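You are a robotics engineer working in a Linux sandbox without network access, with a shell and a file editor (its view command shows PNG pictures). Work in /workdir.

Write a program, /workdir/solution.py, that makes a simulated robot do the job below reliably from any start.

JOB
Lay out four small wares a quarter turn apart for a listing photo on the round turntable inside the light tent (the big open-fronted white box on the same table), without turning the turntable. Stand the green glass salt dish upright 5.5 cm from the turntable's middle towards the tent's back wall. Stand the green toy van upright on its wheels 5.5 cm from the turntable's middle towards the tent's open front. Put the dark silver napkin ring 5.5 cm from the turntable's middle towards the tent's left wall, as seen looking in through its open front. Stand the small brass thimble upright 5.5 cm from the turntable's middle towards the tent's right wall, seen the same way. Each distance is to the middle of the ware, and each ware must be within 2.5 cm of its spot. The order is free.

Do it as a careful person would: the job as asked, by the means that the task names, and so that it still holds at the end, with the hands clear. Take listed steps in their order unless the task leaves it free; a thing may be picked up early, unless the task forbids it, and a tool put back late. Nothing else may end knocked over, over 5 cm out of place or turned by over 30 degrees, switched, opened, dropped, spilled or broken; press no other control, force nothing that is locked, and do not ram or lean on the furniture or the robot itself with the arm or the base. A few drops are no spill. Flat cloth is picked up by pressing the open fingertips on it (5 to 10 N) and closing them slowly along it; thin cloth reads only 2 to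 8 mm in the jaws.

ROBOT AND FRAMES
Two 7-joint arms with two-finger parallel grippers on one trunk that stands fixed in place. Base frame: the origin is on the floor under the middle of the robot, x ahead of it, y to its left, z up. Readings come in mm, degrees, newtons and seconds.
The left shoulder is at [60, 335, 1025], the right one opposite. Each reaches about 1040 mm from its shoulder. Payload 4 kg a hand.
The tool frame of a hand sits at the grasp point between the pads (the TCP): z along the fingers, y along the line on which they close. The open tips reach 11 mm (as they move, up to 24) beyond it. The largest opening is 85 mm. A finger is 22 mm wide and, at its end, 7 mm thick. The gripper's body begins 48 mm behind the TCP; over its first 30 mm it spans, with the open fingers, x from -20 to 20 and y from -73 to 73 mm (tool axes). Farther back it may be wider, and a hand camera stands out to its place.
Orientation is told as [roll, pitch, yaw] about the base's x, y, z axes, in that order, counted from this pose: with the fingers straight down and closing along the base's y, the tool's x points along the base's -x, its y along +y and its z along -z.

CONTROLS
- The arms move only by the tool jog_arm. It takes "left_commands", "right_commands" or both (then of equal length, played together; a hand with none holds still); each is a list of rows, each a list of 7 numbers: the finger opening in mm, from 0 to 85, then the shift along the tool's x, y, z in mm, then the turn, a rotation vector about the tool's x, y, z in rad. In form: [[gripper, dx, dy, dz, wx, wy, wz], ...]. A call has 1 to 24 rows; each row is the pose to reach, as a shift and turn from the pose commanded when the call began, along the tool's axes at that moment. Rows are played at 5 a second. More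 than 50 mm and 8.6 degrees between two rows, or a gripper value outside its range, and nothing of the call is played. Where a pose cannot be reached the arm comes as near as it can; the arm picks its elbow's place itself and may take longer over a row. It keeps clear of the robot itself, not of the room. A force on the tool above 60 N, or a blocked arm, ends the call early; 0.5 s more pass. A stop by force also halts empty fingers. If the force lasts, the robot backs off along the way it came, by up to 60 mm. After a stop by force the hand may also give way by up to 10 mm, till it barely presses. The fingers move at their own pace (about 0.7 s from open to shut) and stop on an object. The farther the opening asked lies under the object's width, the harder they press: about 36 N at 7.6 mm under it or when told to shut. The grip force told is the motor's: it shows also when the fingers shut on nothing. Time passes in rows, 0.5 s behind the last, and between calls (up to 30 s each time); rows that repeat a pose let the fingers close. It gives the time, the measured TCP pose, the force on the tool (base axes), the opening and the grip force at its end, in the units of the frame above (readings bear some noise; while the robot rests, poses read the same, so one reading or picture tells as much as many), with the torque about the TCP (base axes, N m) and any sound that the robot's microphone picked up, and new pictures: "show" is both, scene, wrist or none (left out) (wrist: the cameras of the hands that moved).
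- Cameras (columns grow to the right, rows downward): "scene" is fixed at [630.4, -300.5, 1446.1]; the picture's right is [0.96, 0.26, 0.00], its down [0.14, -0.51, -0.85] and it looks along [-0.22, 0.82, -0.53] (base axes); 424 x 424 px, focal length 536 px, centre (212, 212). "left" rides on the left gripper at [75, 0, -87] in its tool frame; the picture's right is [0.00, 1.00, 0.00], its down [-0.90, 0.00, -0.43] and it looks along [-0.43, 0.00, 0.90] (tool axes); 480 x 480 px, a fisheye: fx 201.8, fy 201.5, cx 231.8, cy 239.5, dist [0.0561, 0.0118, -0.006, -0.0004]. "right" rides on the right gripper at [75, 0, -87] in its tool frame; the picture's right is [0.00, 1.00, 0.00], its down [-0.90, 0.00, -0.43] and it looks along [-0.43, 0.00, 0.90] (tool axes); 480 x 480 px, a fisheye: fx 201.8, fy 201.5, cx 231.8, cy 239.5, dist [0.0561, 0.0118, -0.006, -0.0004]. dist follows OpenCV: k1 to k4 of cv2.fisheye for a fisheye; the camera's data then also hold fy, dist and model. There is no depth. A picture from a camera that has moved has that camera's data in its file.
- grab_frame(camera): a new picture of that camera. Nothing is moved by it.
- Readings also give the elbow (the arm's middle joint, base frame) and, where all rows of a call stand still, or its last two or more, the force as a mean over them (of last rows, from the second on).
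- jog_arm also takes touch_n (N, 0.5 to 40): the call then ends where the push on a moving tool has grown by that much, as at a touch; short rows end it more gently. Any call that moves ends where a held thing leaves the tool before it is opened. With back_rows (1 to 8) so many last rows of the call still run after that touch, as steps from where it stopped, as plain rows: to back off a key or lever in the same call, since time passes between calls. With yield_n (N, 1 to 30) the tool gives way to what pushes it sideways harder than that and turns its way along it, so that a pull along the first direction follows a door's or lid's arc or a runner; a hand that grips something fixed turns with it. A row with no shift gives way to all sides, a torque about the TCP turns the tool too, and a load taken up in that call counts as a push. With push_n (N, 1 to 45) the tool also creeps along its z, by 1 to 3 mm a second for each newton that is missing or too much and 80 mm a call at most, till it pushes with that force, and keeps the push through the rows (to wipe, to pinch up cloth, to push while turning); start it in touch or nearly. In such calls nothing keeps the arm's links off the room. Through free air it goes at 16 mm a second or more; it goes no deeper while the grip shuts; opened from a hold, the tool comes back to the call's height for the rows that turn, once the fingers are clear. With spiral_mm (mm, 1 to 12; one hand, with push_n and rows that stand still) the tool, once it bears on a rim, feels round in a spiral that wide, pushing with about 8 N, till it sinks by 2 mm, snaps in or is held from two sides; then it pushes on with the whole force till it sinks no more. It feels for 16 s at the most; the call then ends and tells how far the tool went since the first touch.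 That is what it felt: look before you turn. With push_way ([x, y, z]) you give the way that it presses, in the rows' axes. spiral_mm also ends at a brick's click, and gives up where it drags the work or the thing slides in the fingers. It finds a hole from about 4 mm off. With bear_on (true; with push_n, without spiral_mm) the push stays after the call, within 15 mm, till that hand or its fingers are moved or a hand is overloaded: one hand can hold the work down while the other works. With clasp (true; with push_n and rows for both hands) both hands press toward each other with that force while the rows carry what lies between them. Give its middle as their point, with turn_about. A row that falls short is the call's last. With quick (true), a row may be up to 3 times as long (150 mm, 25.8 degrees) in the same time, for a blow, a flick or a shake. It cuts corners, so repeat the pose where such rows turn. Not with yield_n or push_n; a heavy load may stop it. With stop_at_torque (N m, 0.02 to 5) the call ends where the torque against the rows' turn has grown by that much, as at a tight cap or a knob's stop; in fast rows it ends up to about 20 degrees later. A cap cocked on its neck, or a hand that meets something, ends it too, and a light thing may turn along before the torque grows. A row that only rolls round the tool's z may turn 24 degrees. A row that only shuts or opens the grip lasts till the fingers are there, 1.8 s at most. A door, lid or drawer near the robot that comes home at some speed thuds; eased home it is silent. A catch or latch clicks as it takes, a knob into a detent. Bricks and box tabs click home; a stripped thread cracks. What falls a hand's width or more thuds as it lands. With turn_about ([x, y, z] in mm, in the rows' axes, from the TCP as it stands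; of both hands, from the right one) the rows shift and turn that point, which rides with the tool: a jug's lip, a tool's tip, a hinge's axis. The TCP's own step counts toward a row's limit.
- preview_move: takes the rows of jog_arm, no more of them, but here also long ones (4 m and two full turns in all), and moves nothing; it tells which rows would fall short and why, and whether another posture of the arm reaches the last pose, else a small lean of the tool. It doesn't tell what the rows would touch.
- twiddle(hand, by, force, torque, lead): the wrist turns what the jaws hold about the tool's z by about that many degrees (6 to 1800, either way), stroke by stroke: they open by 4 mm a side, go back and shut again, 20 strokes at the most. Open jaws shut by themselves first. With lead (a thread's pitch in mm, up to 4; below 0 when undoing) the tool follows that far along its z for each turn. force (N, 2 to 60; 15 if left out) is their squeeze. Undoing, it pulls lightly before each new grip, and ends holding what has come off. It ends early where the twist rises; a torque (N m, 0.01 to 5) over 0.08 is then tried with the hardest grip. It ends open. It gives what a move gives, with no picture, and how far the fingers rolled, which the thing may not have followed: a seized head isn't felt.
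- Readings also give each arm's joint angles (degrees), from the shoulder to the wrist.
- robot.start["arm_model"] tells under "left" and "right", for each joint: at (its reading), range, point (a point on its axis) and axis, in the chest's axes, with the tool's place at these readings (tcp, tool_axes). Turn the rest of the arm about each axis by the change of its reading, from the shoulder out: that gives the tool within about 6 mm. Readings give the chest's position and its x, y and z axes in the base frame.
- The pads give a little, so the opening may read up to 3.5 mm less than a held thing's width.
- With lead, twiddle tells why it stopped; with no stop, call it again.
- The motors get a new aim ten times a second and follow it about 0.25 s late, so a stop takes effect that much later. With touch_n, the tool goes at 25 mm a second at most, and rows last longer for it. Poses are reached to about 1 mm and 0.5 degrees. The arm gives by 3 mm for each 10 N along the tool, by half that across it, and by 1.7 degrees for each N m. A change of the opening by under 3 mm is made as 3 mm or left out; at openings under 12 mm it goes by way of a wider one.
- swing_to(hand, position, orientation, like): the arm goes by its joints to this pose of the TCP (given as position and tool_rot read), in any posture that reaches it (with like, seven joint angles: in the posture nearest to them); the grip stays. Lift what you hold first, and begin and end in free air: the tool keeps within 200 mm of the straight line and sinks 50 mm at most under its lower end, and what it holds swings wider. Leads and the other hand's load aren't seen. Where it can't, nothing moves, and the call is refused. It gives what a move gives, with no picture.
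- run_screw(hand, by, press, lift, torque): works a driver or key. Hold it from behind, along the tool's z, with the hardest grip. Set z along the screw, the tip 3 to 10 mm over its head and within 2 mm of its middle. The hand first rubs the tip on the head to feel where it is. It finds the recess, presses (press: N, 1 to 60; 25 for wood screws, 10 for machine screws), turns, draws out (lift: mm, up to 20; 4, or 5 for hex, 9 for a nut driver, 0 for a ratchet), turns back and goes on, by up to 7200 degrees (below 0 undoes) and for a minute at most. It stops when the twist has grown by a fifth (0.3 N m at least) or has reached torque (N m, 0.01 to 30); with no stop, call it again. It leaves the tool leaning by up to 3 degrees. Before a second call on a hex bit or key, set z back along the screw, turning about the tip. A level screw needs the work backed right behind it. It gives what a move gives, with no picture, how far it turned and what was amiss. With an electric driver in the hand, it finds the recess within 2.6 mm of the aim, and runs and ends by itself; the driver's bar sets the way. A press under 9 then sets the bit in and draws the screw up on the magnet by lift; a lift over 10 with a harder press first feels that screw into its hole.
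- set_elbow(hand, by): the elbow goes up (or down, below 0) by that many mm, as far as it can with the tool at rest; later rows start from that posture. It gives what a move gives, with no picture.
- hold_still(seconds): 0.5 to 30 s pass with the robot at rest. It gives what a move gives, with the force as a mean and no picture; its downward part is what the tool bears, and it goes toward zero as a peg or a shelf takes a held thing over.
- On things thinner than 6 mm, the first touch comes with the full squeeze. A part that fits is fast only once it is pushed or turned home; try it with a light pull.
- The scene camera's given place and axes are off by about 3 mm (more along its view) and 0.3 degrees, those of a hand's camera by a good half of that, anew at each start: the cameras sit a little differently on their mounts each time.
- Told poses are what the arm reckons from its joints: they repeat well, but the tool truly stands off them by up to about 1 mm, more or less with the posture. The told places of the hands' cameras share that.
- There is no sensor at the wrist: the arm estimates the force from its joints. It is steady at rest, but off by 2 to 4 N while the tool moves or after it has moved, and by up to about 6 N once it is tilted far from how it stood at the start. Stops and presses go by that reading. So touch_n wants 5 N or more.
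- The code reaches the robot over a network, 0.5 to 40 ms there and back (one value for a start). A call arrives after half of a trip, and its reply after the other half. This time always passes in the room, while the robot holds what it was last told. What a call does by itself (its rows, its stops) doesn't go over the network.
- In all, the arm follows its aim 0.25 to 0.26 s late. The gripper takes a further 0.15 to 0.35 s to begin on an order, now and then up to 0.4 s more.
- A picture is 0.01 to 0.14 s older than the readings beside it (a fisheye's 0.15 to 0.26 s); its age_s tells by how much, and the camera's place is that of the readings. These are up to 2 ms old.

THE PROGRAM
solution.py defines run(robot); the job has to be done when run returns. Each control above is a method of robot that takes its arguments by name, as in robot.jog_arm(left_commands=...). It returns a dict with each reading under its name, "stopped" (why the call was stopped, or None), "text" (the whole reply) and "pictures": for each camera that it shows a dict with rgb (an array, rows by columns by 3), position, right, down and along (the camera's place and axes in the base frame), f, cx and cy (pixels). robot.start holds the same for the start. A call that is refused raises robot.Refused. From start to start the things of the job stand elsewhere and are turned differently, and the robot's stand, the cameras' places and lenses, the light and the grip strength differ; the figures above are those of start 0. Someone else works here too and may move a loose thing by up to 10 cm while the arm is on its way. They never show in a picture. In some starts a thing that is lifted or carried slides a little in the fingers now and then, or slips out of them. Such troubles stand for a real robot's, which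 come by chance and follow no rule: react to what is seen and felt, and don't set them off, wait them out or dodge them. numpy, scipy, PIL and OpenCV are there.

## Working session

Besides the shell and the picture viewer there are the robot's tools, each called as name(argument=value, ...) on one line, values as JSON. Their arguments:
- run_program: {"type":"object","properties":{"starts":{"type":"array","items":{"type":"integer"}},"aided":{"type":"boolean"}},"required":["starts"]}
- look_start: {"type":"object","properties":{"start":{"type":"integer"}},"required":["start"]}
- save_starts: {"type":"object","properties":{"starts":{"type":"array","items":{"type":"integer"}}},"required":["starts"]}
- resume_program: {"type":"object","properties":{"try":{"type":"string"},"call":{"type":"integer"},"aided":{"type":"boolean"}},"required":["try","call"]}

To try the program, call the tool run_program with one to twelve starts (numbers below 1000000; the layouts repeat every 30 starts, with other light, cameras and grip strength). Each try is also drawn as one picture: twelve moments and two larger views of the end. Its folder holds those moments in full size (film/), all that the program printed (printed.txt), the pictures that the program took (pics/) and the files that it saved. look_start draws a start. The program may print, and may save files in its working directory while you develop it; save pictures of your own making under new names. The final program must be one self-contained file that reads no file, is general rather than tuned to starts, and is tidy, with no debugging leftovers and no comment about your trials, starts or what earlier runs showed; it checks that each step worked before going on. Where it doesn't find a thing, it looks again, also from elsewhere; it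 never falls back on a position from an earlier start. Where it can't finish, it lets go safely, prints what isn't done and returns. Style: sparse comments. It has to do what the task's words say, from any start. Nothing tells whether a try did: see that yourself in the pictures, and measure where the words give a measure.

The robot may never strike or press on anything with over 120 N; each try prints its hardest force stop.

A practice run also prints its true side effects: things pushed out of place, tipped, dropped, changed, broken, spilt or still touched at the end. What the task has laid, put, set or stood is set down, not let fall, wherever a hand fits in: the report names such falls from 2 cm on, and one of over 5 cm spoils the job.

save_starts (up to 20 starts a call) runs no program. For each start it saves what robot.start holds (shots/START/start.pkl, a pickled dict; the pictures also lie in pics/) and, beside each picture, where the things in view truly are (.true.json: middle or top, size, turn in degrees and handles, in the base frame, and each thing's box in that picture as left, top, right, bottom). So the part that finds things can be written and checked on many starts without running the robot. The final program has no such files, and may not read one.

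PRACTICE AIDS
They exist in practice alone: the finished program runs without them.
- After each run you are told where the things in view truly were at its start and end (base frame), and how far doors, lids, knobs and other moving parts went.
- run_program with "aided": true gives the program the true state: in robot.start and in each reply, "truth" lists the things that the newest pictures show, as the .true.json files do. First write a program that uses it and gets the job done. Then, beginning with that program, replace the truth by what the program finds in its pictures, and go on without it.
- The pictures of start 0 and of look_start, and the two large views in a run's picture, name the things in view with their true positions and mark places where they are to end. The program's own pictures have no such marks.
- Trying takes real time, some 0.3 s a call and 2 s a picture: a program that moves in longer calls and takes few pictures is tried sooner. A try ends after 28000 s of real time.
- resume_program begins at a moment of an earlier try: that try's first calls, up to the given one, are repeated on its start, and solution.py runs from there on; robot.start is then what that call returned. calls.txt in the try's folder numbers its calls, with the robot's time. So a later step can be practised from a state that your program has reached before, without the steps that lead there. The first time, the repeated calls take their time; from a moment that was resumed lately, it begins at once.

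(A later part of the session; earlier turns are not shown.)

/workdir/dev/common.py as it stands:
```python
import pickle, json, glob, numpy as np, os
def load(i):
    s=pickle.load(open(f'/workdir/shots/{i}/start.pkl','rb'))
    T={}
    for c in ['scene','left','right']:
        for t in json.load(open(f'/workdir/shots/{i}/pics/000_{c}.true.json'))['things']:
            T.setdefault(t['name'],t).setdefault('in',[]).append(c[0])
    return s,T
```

View /workdir/dev/m_scene0.png

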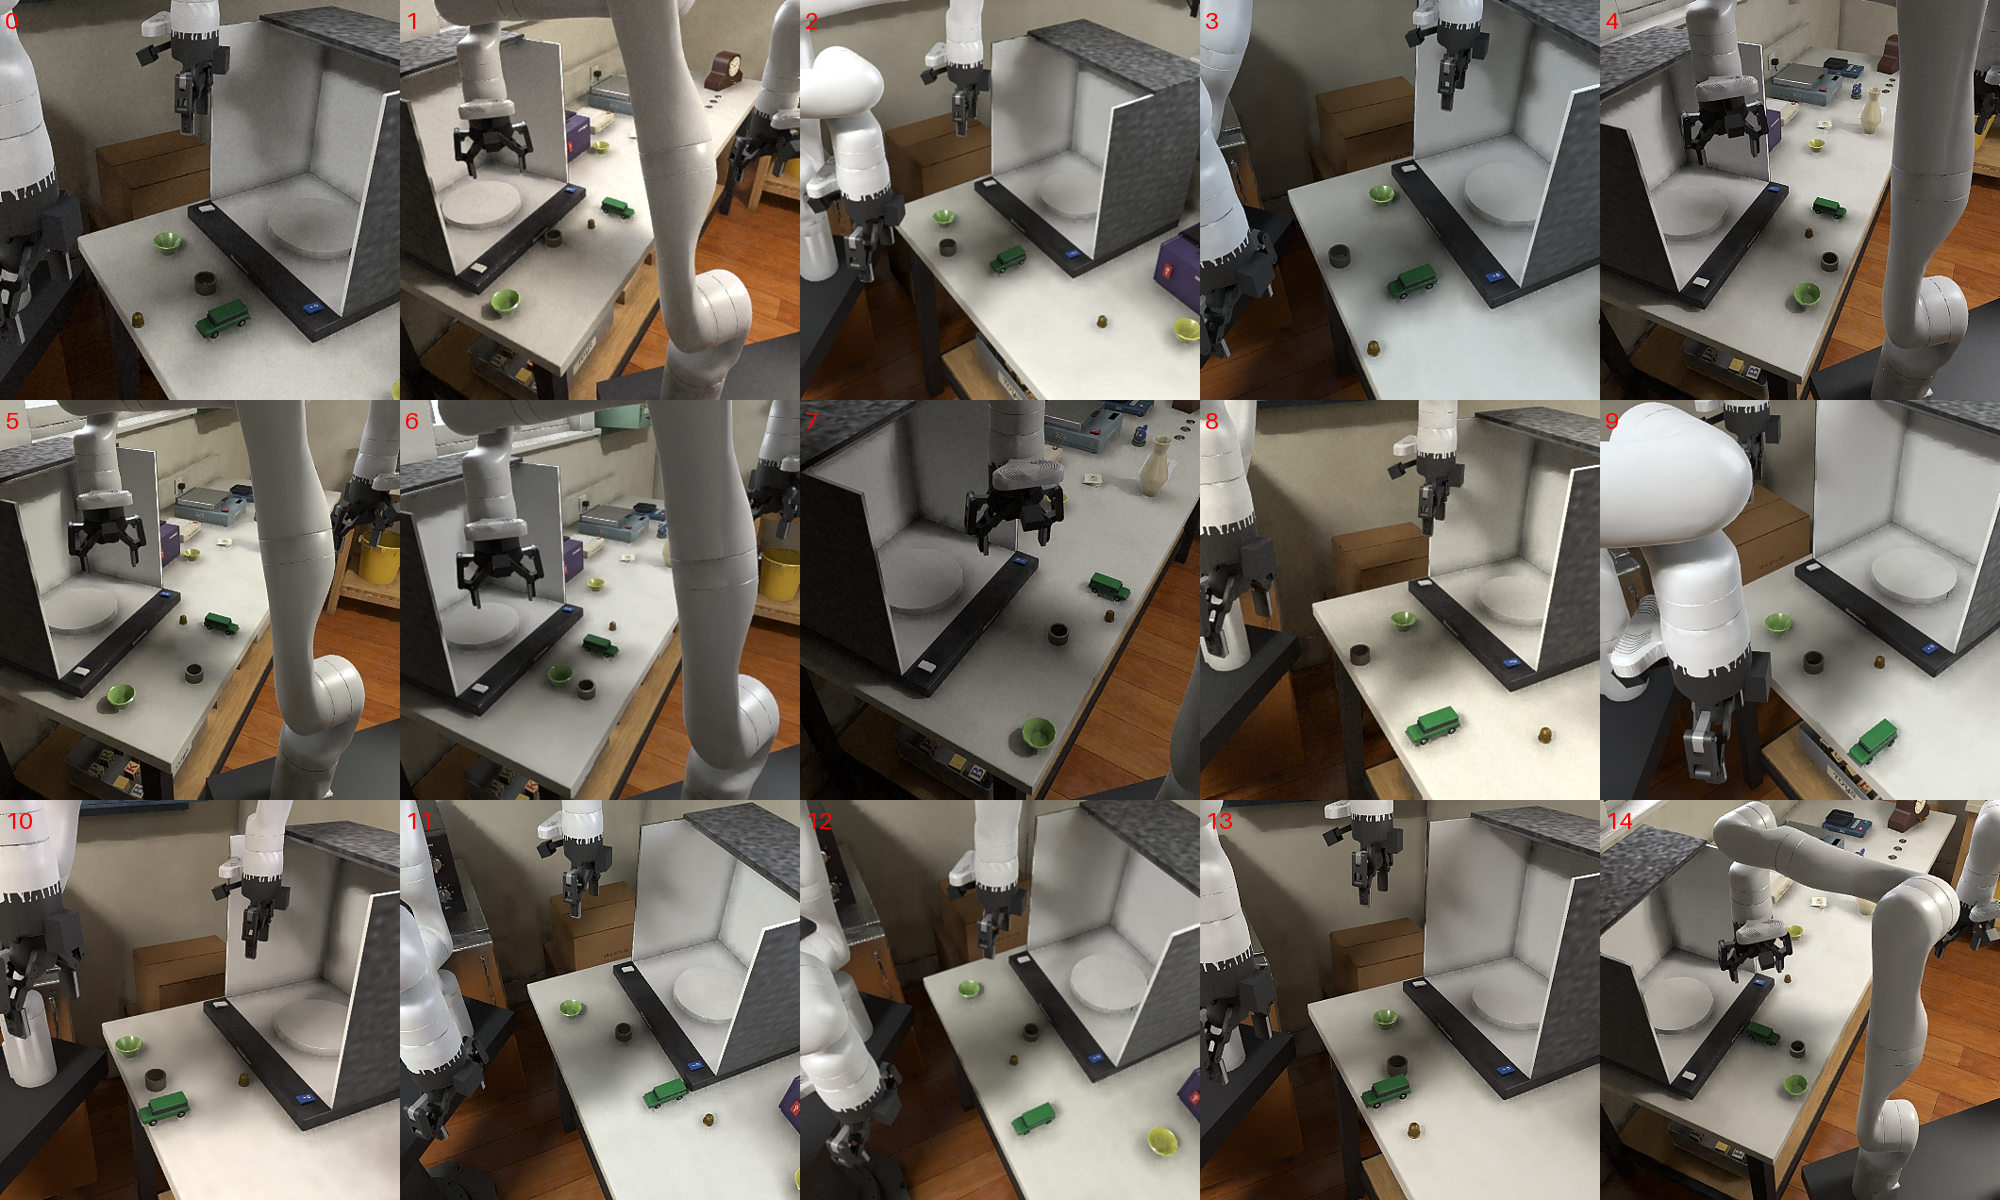

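View /workdir/dev/m_left0.png

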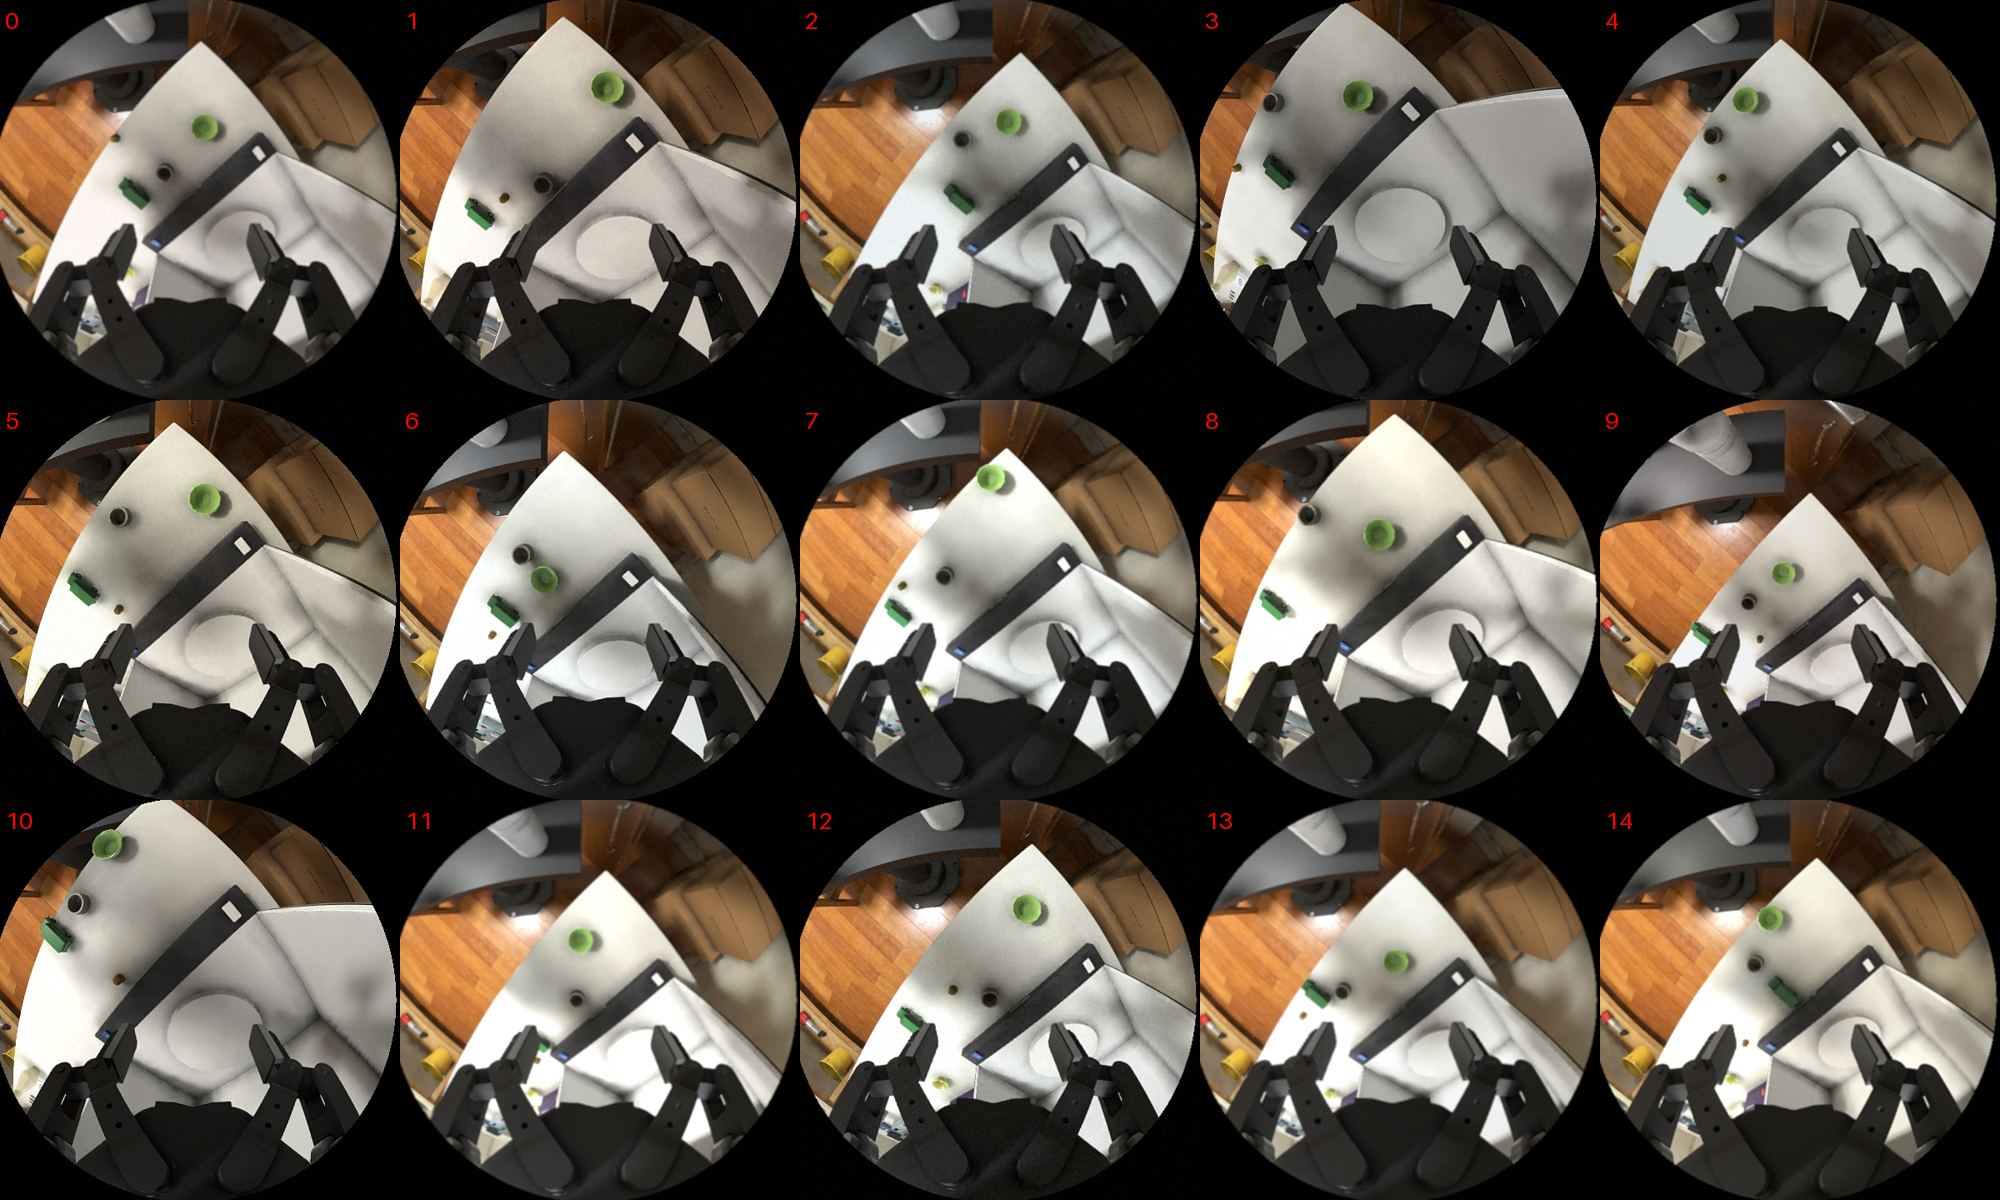

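```bash
cd /workdir/dev; cat > m2.py <<'E'
from common import *
from PIL import Image, ImageDraw
W=Image.new('RGB',(480*4,480*3))
for j,i in enumerate([17,24,27,29]):
    s,T=load(i)
    print(i,s['left_position'],s['right_position'],s['left_joint angles'],s['right_joint angles'],s['pictures']['scene']['position'])
    for k,cam in enumerate(['scene','left','right']):
        im=Image.fromarray(s['pictures'][cam]['rgb']).resize((480,480))
        ImageDraw.Draw(im).text((5,5),str(i),fill='red',font_size=24)
        W.paste(im,(480*j,480*k))
W.save('m.png')
for i in range(30):
    s,T=load(i)
    print(i,s['left_position'],s['right_position'],s['left_joint angles'],s['pictures']['scene']['position'],s['pictures']['scene']['f'])
E
python3 m2.py
```

```text
17 [457.8, -45.5, 1142.1] [335.9, -476.7, 1122.8] [33.8, 37.6, -27.6, 38.4, 17.1, 106.5, 128.7] [-26.8, -0.3, 1.4, 92.7, 0.0, 87.6, -151.8] [ 581.8  262.9 1521.9]
24 [540.9, -52.1, 1068.8] [424.4, -461.4, 1076.4] [37.9, 46.9, -1.9, 31.1, 1.5, 102.1, 141.1] [28.2, 15.8, 63.8, 90.5, -14.3, 82.5, -143.4] [ -87.  -437.9 1553. ]
27 [459.6, -10.9, 1141.5] [432.2, -460.3, 1076.4] [40.6, 31.1, 0.8, 46.7, -0.4, 102.1, 140.0] [26.5, 16.7, 61.8, 89.3, -14.7, 82.9, -143.9] [-1.1000e+00 -7.7250e+02  1.7081e+03]
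29 [459.0, -25.2, 1141.9] [427.6, -621.1, 1034.3] [41.4, 32.9, -0.3, 43.6, 0.1, 103.5, 138.4] [-28.4, 22.7, 15.3, 80.6, -6.1, 77.4, -136.2] [-419.5 -748.7 1863.8]
0 [412.1, 472.8, 1113.9] [376.3, 23.2, 1094.1] [-1.6, 9.1, 25.1, 84.7, -3.8, 87.1, -153.4] [ 630.4 -300.5 1446.1] 535.5
1 [474.8, 582.8, 1048.6] [373.1, 48.2, 1011.8] [-8.9, 26.9, 37.3, 75.3, -16.1, 83.0, -134.8] [-259.4  566.9 1458.4] 429.2
2 [422.4, 463.5, 1126.0] [374.3, 38.0, 1088.3] [22.8, 12.7, 56.1, 82.3, -10.5, 90.4, -147.5] [ 699.2 -594.6 1692.1] 582.5
3 [493.3, 591.4, 1065.4] [373.5, 44.9, 1012.0] [-11.5, 29.2, 35.3, 68.1, -16.4, 87.5, -136.0] [ 672.9 -204.2 1501.8] 490.8
4 [422.4, 519.0, 1121.1] [375.3, 15.7, 1086.1] [9.7, 16.0, 51.9, 79.2, -12.5, 90.7, -139.0] [-166.9  616.9 1490.9] 399.7
5 [465.9, 562.9, 1067.2] [372.9, 46.5, 1076.7] [-7.3, 23.5, 35.7, 76.4, -13.5, 84.3, -138.0] [-260.2  623.  1430.3] 418.2
6 [403.8, 582.5, 1060.1] [370.7, 65.3, 1133.3] [-21.9, 16.4, 19.9, 85.2, -5.7, 79.4, -138.1] [-226.8  604.3 1407.6] 400.9
7 [424.4, 495.5, 1103.4] [375.6, 19.0, 1109.8] [11.6, 14.2, 48.2, 83.6, -10.6, 86.8, -143.7] [-156.8  658.8 1569.5] 523.6
8 [485.2, 525.0, 1057.4] [374.1, 36.0, 1089.4] [-0.6, 24.1, 38.0, 78.0, -14.7, 82.8, -142.1] [ 724.7 -355.2 1420.9] 498.9
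9 [326.6, 488.4, 1135.2] [376.2, 6.4, 1077.6] [-30.5, -0.7, 0.5, 90.8, 0.0, 89.8, -149.1] [ 488.4 -285.8 1525.1] 502.7
10 [492.4, 560.0, 1035.3] [369.8, 69.7, 1135.2] [-2.3, 29.0, 43.5, 76.6, -19.7, 82.1, -135.2] [ 712.3 -292.4 1421.8] 494.5
11 [379.9, 499.0, 1133.0] [374.7, 35.0, 1032.3] [-3.6, 6.3, 28.3, 84.4, -3.0, 90.0, -148.3] [ 699.7 -182.4 1590.3] 434.9
12 [429.0, 446.7, 1083.6] [373.8, 41.4, 1012.5] [17.5, 12.0, 44.5, 89.1, -8.6, 82.4, -152.4] [ 638.5 -124.7 1617.6] 418.9
13 [381.5, 498.1, 1124.8] [369.6, 72.0, 1057.3] [-3.9, 6.4, 27.7, 85.8, -3.0, 88.4, -148.5] [ 703.2 -262.4 1420.5] 465.2
14 [413.8, 471.2, 1141.9] [375.1, 8.4, 1098.7] [16.8, 10.8, 49.1, 80.1, -8.1, 92.8, -148.6] [-308.7  639.9 1836.3] 522.0
15 [442.2, 524.7, 1086.1] [374.8, 35.6, 1070.4] [-5.7, 16.8, 29.9, 80.9, -8.3, 84.5, -144.6] [-223.8  566.2 1488. ] 404.3
16 [453.9, 600.1, 1042.1] [371.9, 61.4, 1045.0] [-18.8, 24.3, 24.8, 77.8, -10.1, 80.0, -136.6] [ 667.5 -102.1 1619.1] 478.7
17 [457.8, -45.5, 1142.1] [335.9, -476.7, 1122.8] [33.8, 37.6, -27.6, 38.4, 17.1, 106.5, 128.7] [ 581.8  262.9 1521.9] 582.5
18 [422.7, 467.8, 1125.8] [372.3, 50.9, 1080.1] [7.9, 10.8, 36.5, 81.6, -6.4, 89.7, -151.9] [ 748.   -74.5 1622.5] 399.3
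19 [410.7, 468.3, 1105.5] [374.6, 33.1, 1011.8] [12.5, 9.5, 41.6, 87.1, -6.3, 85.7, -150.8] [ 574.4 -229.3 1510.3] 457.8
20 [446.5, 499.9, 1064.7] [374.1, 42.9, 1066.2] [2.4, 16.9, 36.0, 85.7, -9.9, 80.7, -146.0] [ -79.1  606.3 1551.6] 582.5
21 [357.2, 542.3, 1075.9] [373.8, 40.6, 1053.5] [-15.4, 7.5, 23.6, 93.3, -3.0, 79.8, -140.5] [ 481.8  -99.7 1662.2] 411.6
22 [377.6, 559.6, 1089.2] [370.1, 68.4, 1133.0] [-18.1, 11.0, 22.4, 86.7, -4.1, 83.1, -139.5] [ 584.2 -317.2 1398.2] 522.0
23 [472.3, 617.5, 1069.5] [371.6, 62.3, 1047.1] [-16.9, 28.2, 32.0, 68.0, -14.5, 87.7, -133.5] [ 530.2 -315.6 1475.5] 491.3
24 [540.9, -52.1, 1068.8] [424.4, -461.4, 1076.4] [37.9, 46.9, -1.9, 31.1, 1.5, 102.1, 141.1] [ -87.  -437.9 1553. ] 447.4
25 [400.8, 578.2, 1084.9] [375.6, 25.6, 1012.0] [-18.5, 15.4, 24.1, 82.3, -6.3, 83.7, -137.4] [ 647.  -524.9 1773.5] 582.5
26 [353.5, 541.9, 1135.4] [376.1, 17.5, 1037.4] [-17.2, 6.3, 21.8, 83.7, -2.3, 90.5, -141.1] [ 484.3 -191.4 1590.4] 478.5
27 [459.6, -10.9, 1141.5] [432.2, -460.3, 1076.4] [40.6, 31.1, 0.8, 46.7, -0.4, 102.1, 140.0] [-1.1000e+00 -7.7250e+02  1.7081e+03] 398.9
28 [450.5, 480.8, 1121.1] [371.0, 60.0, 1087.8] [6.8, 15.8, 39.3, 77.1, -10.0, 90.5, -148.6] [-487.7  558.9 1657.6] 580.7
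29 [459.0, -25.2, 1141.9] [427.6, -621.1, 1034.3] [41.4, 32.9, -0.3, 43.6, 0.1, 103.5, 138.4] [-419.5 -748.7 1863.8] 569.6
```

View /workdir/dev/m.png

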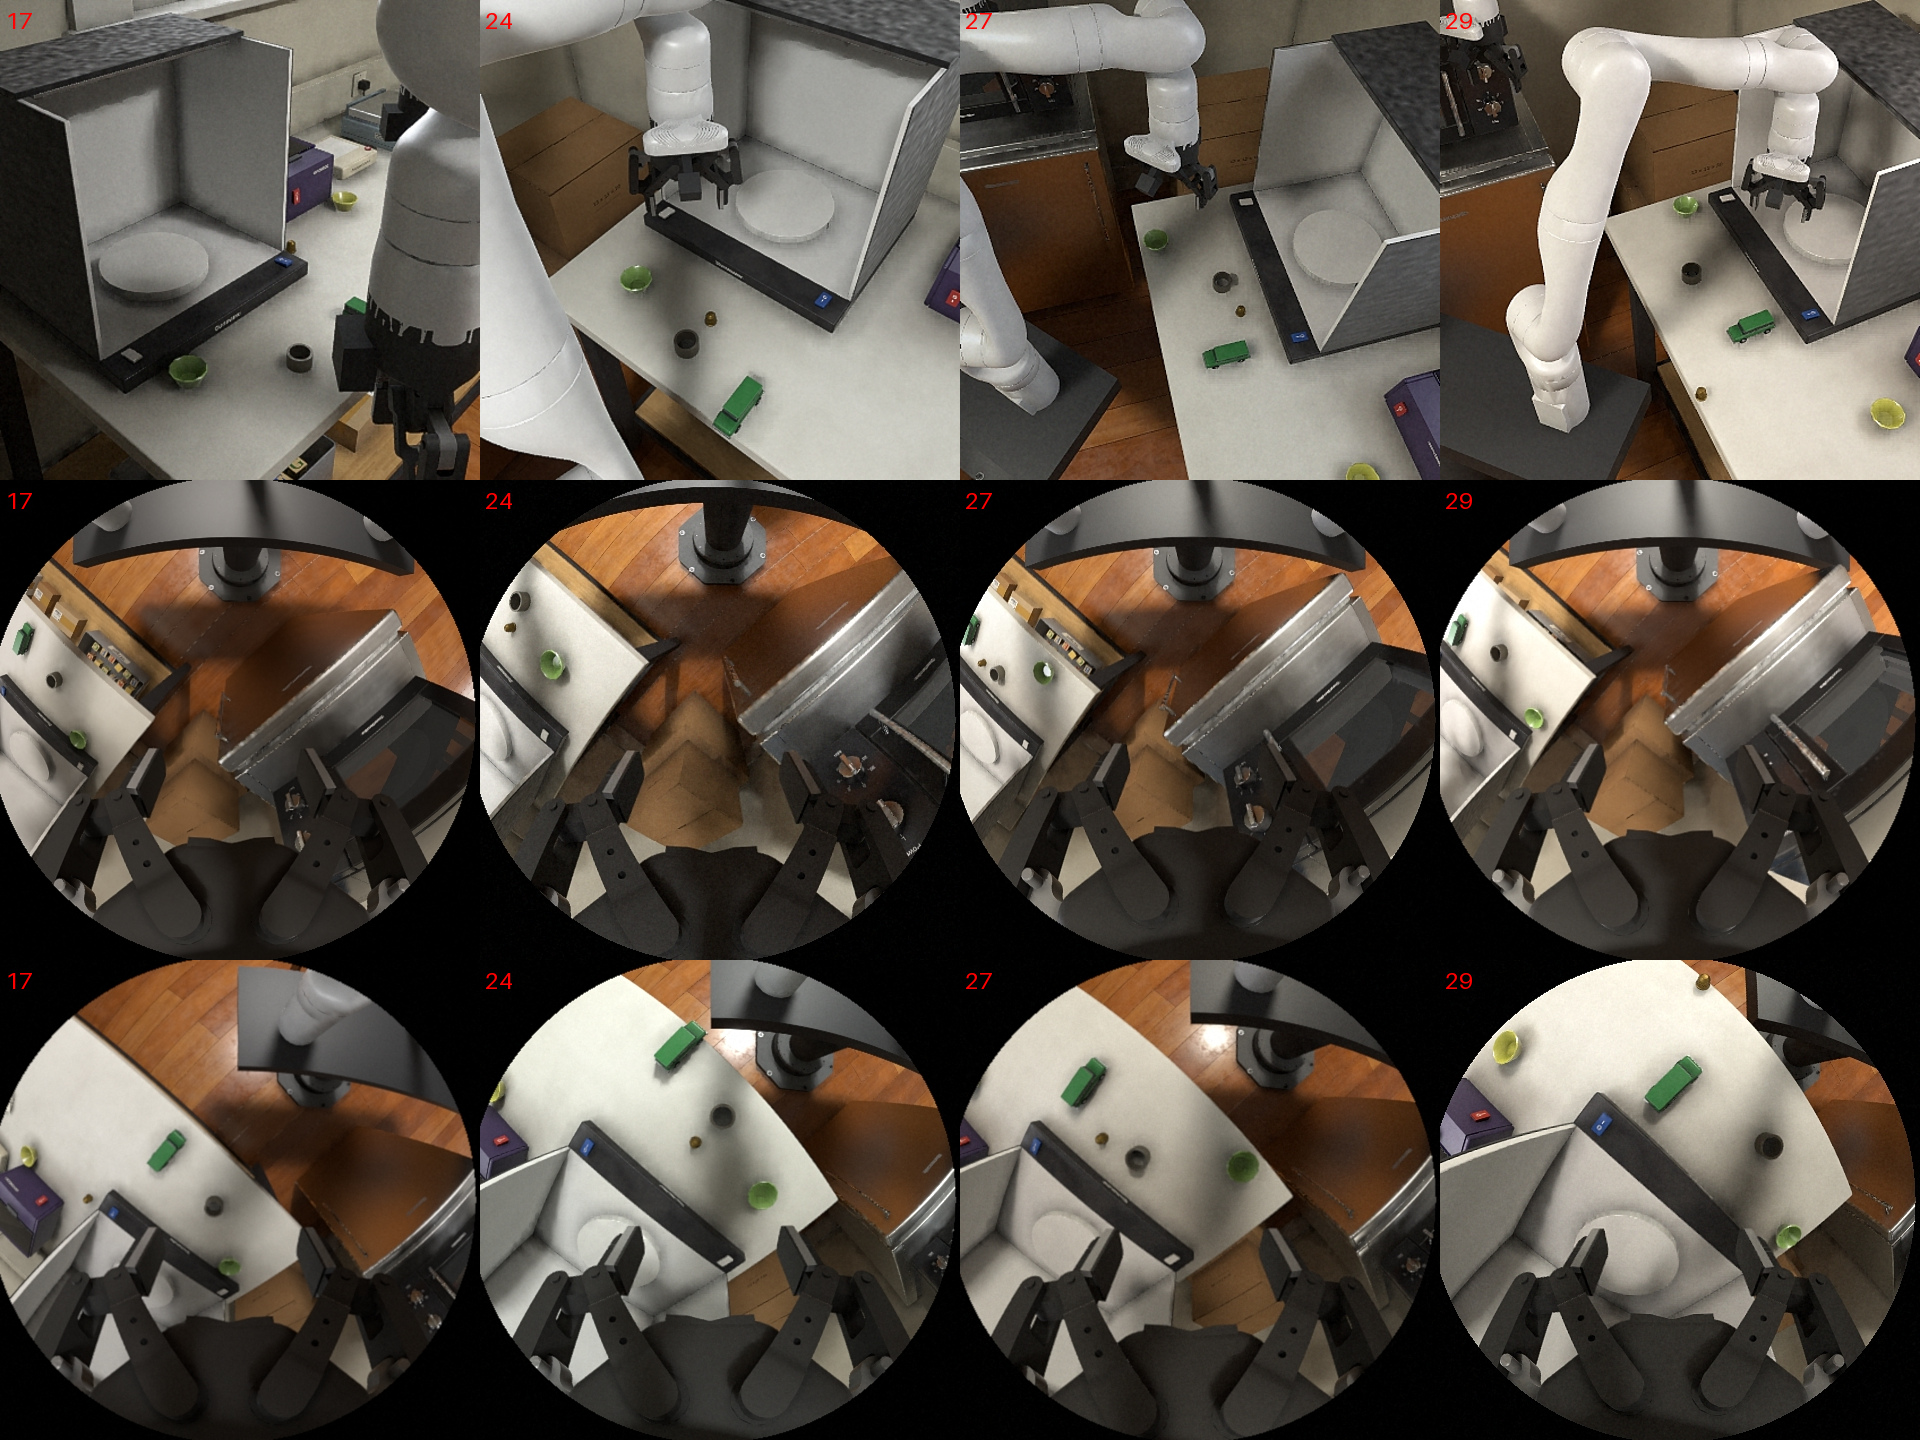

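```bash
cd /workdir/dev; cat >> common.py <<'E'
import cv2
def project(cam,P):
    P=np.asarray(P,float)-cam['position']
    x=P@np.asarray(cam['right']); y=P@np.asarray(cam['down']); z=P@np.asarray(cam['along'])
    if cam.get('model')=='fisheye':
        r=np.hypot(x,y)+1e-9; th=np.arctan2(r,z); k=cam['dist']; t2=th*th
        d=th*(1+t2*(k[0]+t2*(k[1]+t2*(k[2]+t2*k[3]))))
        return np.stack([cam['cx']+cam['f']*d*x/r,cam['cy']+cam['fy']*d*y/r],-1)
    return np.stack([cam['cx']+cam['f']*x/z,cam['cy']+cam['f']*y/z],-1)
def tentframe(T):
    tt=T['photo turntable top']; c=np.array(tt['top']); a=np.radians(tt['yaw'])
    R=np.array([[np.cos(a),np.sin(a),0],[-np.sin(a),np.cos(a),0],[0,0,1]])
    c=np.array([c[0],c[1],0])
    return lambda p: np.asarray(p,float)@R+c
def overlay(cam,lines,S=3,col=(255,0,0)):
    im=cv2.resize(cam['rgb'],None,fx=S,fy=S,interpolation=cv2.INTER_CUBIC)
    for L in lines:
        L=np.asarray(L,float)
        pts=np.concatenate([np.linspace(a,b,20) for a,b in zip(L[:-1],L[1:])])
        q=(project(cam,pts)+.5)*S-.5
        cv2.polylines(im,[np.round(q*16).astype(np.int32)],False,col,1,cv2.LINE_AA,4)
    return im
E
cat > ov.py <<'E'
from common import *
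from PIL import Image
ims=[]
for i in [2,17,24,14]:
    s,T=load(i); F=tentframe(T)
    th=np.linspace(0,2*np.pi,40)
    L=[[(-220,-189.5,830),(220,-189.5,830),(220,172.5,830),(-220,172.5,830),(-220,-189.5,830)],
       [(-220,-189.5,800),(220,-189.5,800),(220,172.5,800)],
       [(-220,-135,830),(220,-135,830)],
       [(-220,-135,830),(-220,-135,1215),(-220,172.5,1215)],
       [(220,-135,830),(220,-135,1215),(220,172.5,1215)],
       [(-220,0,1230),(220,0,1230),(220,172.5,1230),(-220,172.5,1230),(-220,0,1230)],
       np.stack([100*np.cos(th),100*np.sin(th),852+0*th],1)]
    ims.append(overlay(s['pictures']['scene'],[F(l) for l in L],2))
Image.fromarray(np.vstack([np.hstack(ims[:2]),np.hstack(ims[2:])])).save('m.png')
E
python3 ov.py
```

```text
(no output)
```

View /workdir/dev/m.png

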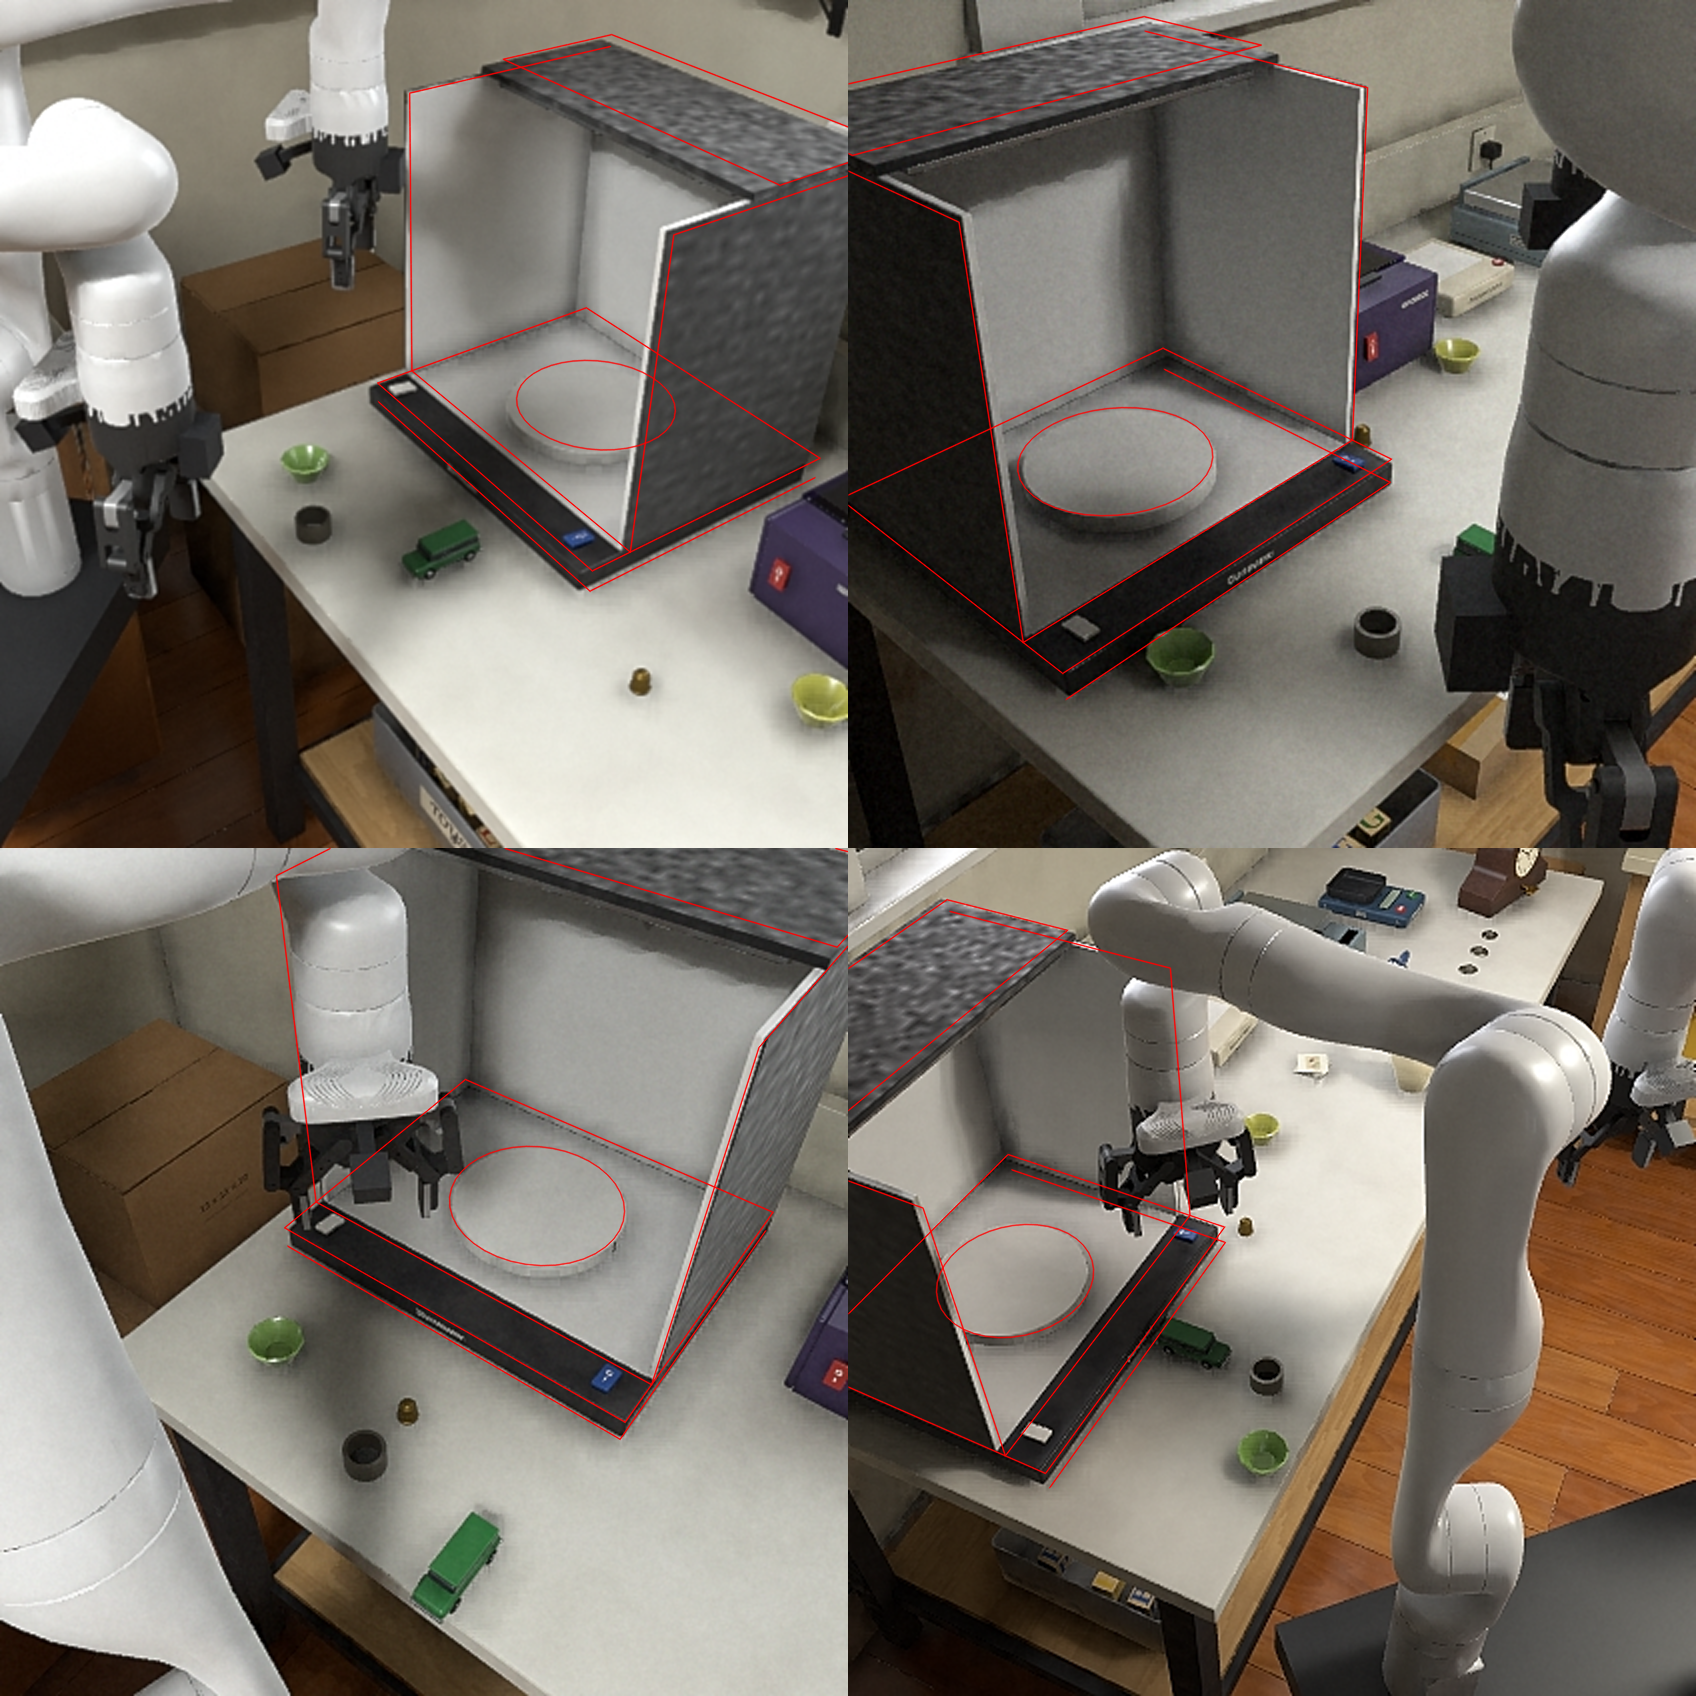

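```bash
cd /workdir/dev; cat > kin.py <<'E'
import numpy as np
def rot(axis, angle):
    x, y, z = axis
    k = np.array([[0, -z, y], [z, 0, -x], [-y, x, 0.0]])
    return np.eye(3) + np.sin(angle) * k + (1 - np.cos(angle)) * k @ k
def fk(m, chest, q):
    R=np.eye(3); t=np.zeros(3); P=[];A=[]
    for p,a,d in zip(np.array(m['point']),np.array(m['axis']),np.radians(np.array(q)-m['at'])):
        a=a/np.linalg.norm(a)
        P.append(R@p+t+chest); A.append(R@a)
        r=rot(a,d); t=t+R@(p-r@p); R=R@r
    return np.array(P),np.array(A),R@m['tcp']+t+chest,R@np.array(m['tool_axes']).T
def tip(w): return np.sqrt(57.15**2-(w/2-4.9)**2)-32.3
def hand(w):
    L=tip(w);h=w/2;S=[]
    for s in (-1,1):
        S+=[(x,s*(h+3.5),L-z,4) for x in (-7,0,7) for z in (4,12,20,28)]
        S+=[(x,s*(h+9),L-38,9) for x in (-6,6)]
        S+=[(x,s*(h+20),L-48,11) for x in (-5,5)]
        S+=[(0,s*(h/2+38),L/2-60,15),(0,s*(h/5+50),-82,17),(0,s*12,-100,38),(62,s*25,-160,25)]
    S+=[(0,0,-70,26),(0,0,-135,44),(80,0,-97,24),(55,0,-112,18),(-50,0,-125,30)]
    S+=[(0,0,z,44) for z in (-170,-205,-240,-275)]
    return np.array(S,float)
E
cat > ov.py <<'E'
from common import *
from kin import *
from PIL import Image
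ims=[]
for i,h in [(0,'left'),(2,'left'),(8,'left'),(4,'left'),(14,'left'),(29,'right')]:
    s,T=load(i); cam=s['pictures']['scene']
    P,A,p,R=fk(s['arm_model'][h],np.array(s['chest position']),s[h+'_joint angles'])
    S=hand(85); C=S[:,:3]@R.T+p; r=list(S[:,3])
    ex=[P[5]+A[5]*30,P[5]-A[5]*30]+list(np.linspace(P[5],P[3],6)[1:])
    C=np.vstack([C,ex]); r+=[46]*2+[48]*5
    K=5 if i not in (14,29) else 3
    im=cv2.resize(cam['rgb'],None,fx=K,fy=K,interpolation=cv2.INTER_CUBIC)
    im=(255*(im/255.)**.6).astype(np.uint8)
    for c,rr in zip(C,r):
        q=(project(cam,c)+.5)*K-.5; d=(c-cam['position'])@cam['along']
        cv2.circle(im,tuple(int(x) for x in q),int(rr*cam['f']/d*K),(255,0,0),1,cv2.LINE_AA)
    q=((project(cam,p-R[:,2]*(120 if K==5 else 200))+.5)*K).astype(int)
    im=cv2.copyMakeBorder(im,400,400,400,400,0)
    ims.append(im[q[1]+100:q[1]+700,q[0]+150:q[0]+650])
Image.fromarray(np.vstack([np.hstack(ims[:3]),np.hstack(ims[3:])])).save('m.png')
ims=[]
for i,c in [(2,'scene'),(4,'scene'),(29,'right'),(17,'scene')]:
    s,T=load(i); F=tentframe(T); cam=s['pictures'][c]
    U,V=np.meshgrid(np.arange(-400,800,1.5),np.arange(200,-550,-1.5))
    q=project(cam,F(np.stack([U,V,800+0*U],-1))).astype(np.float32)
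    im=cv2.remap(cam['rgb'],q[...,0],q[...,1],cv2.INTER_LINEAR)
    for u in range(-400,800,100):
        cv2.line(im,(int((u+400)/1.5),0),(int((u+400)/1.5),999),(255,0,0),1); cv2.putText(im,str(u),(int((u+400)/1.5),12),0,.4,(255,255,0))
    for v in range(-500,200,100):
        cv2.line(im,(0,int((200-v)/1.5)),(999,int((200-v)/1.5)),(255,0,0),1); cv2.putText(im,str(v),(0,int((200-v)/1.5)),0,.4,(255,255,0))
    ims.append(im)
Image.fromarray(np.vstack([np.hstack(ims[:2]),np.hstack(ims[2:])])).save('m2.png')
E
python3 ov.py
```

```text
(no output)
```

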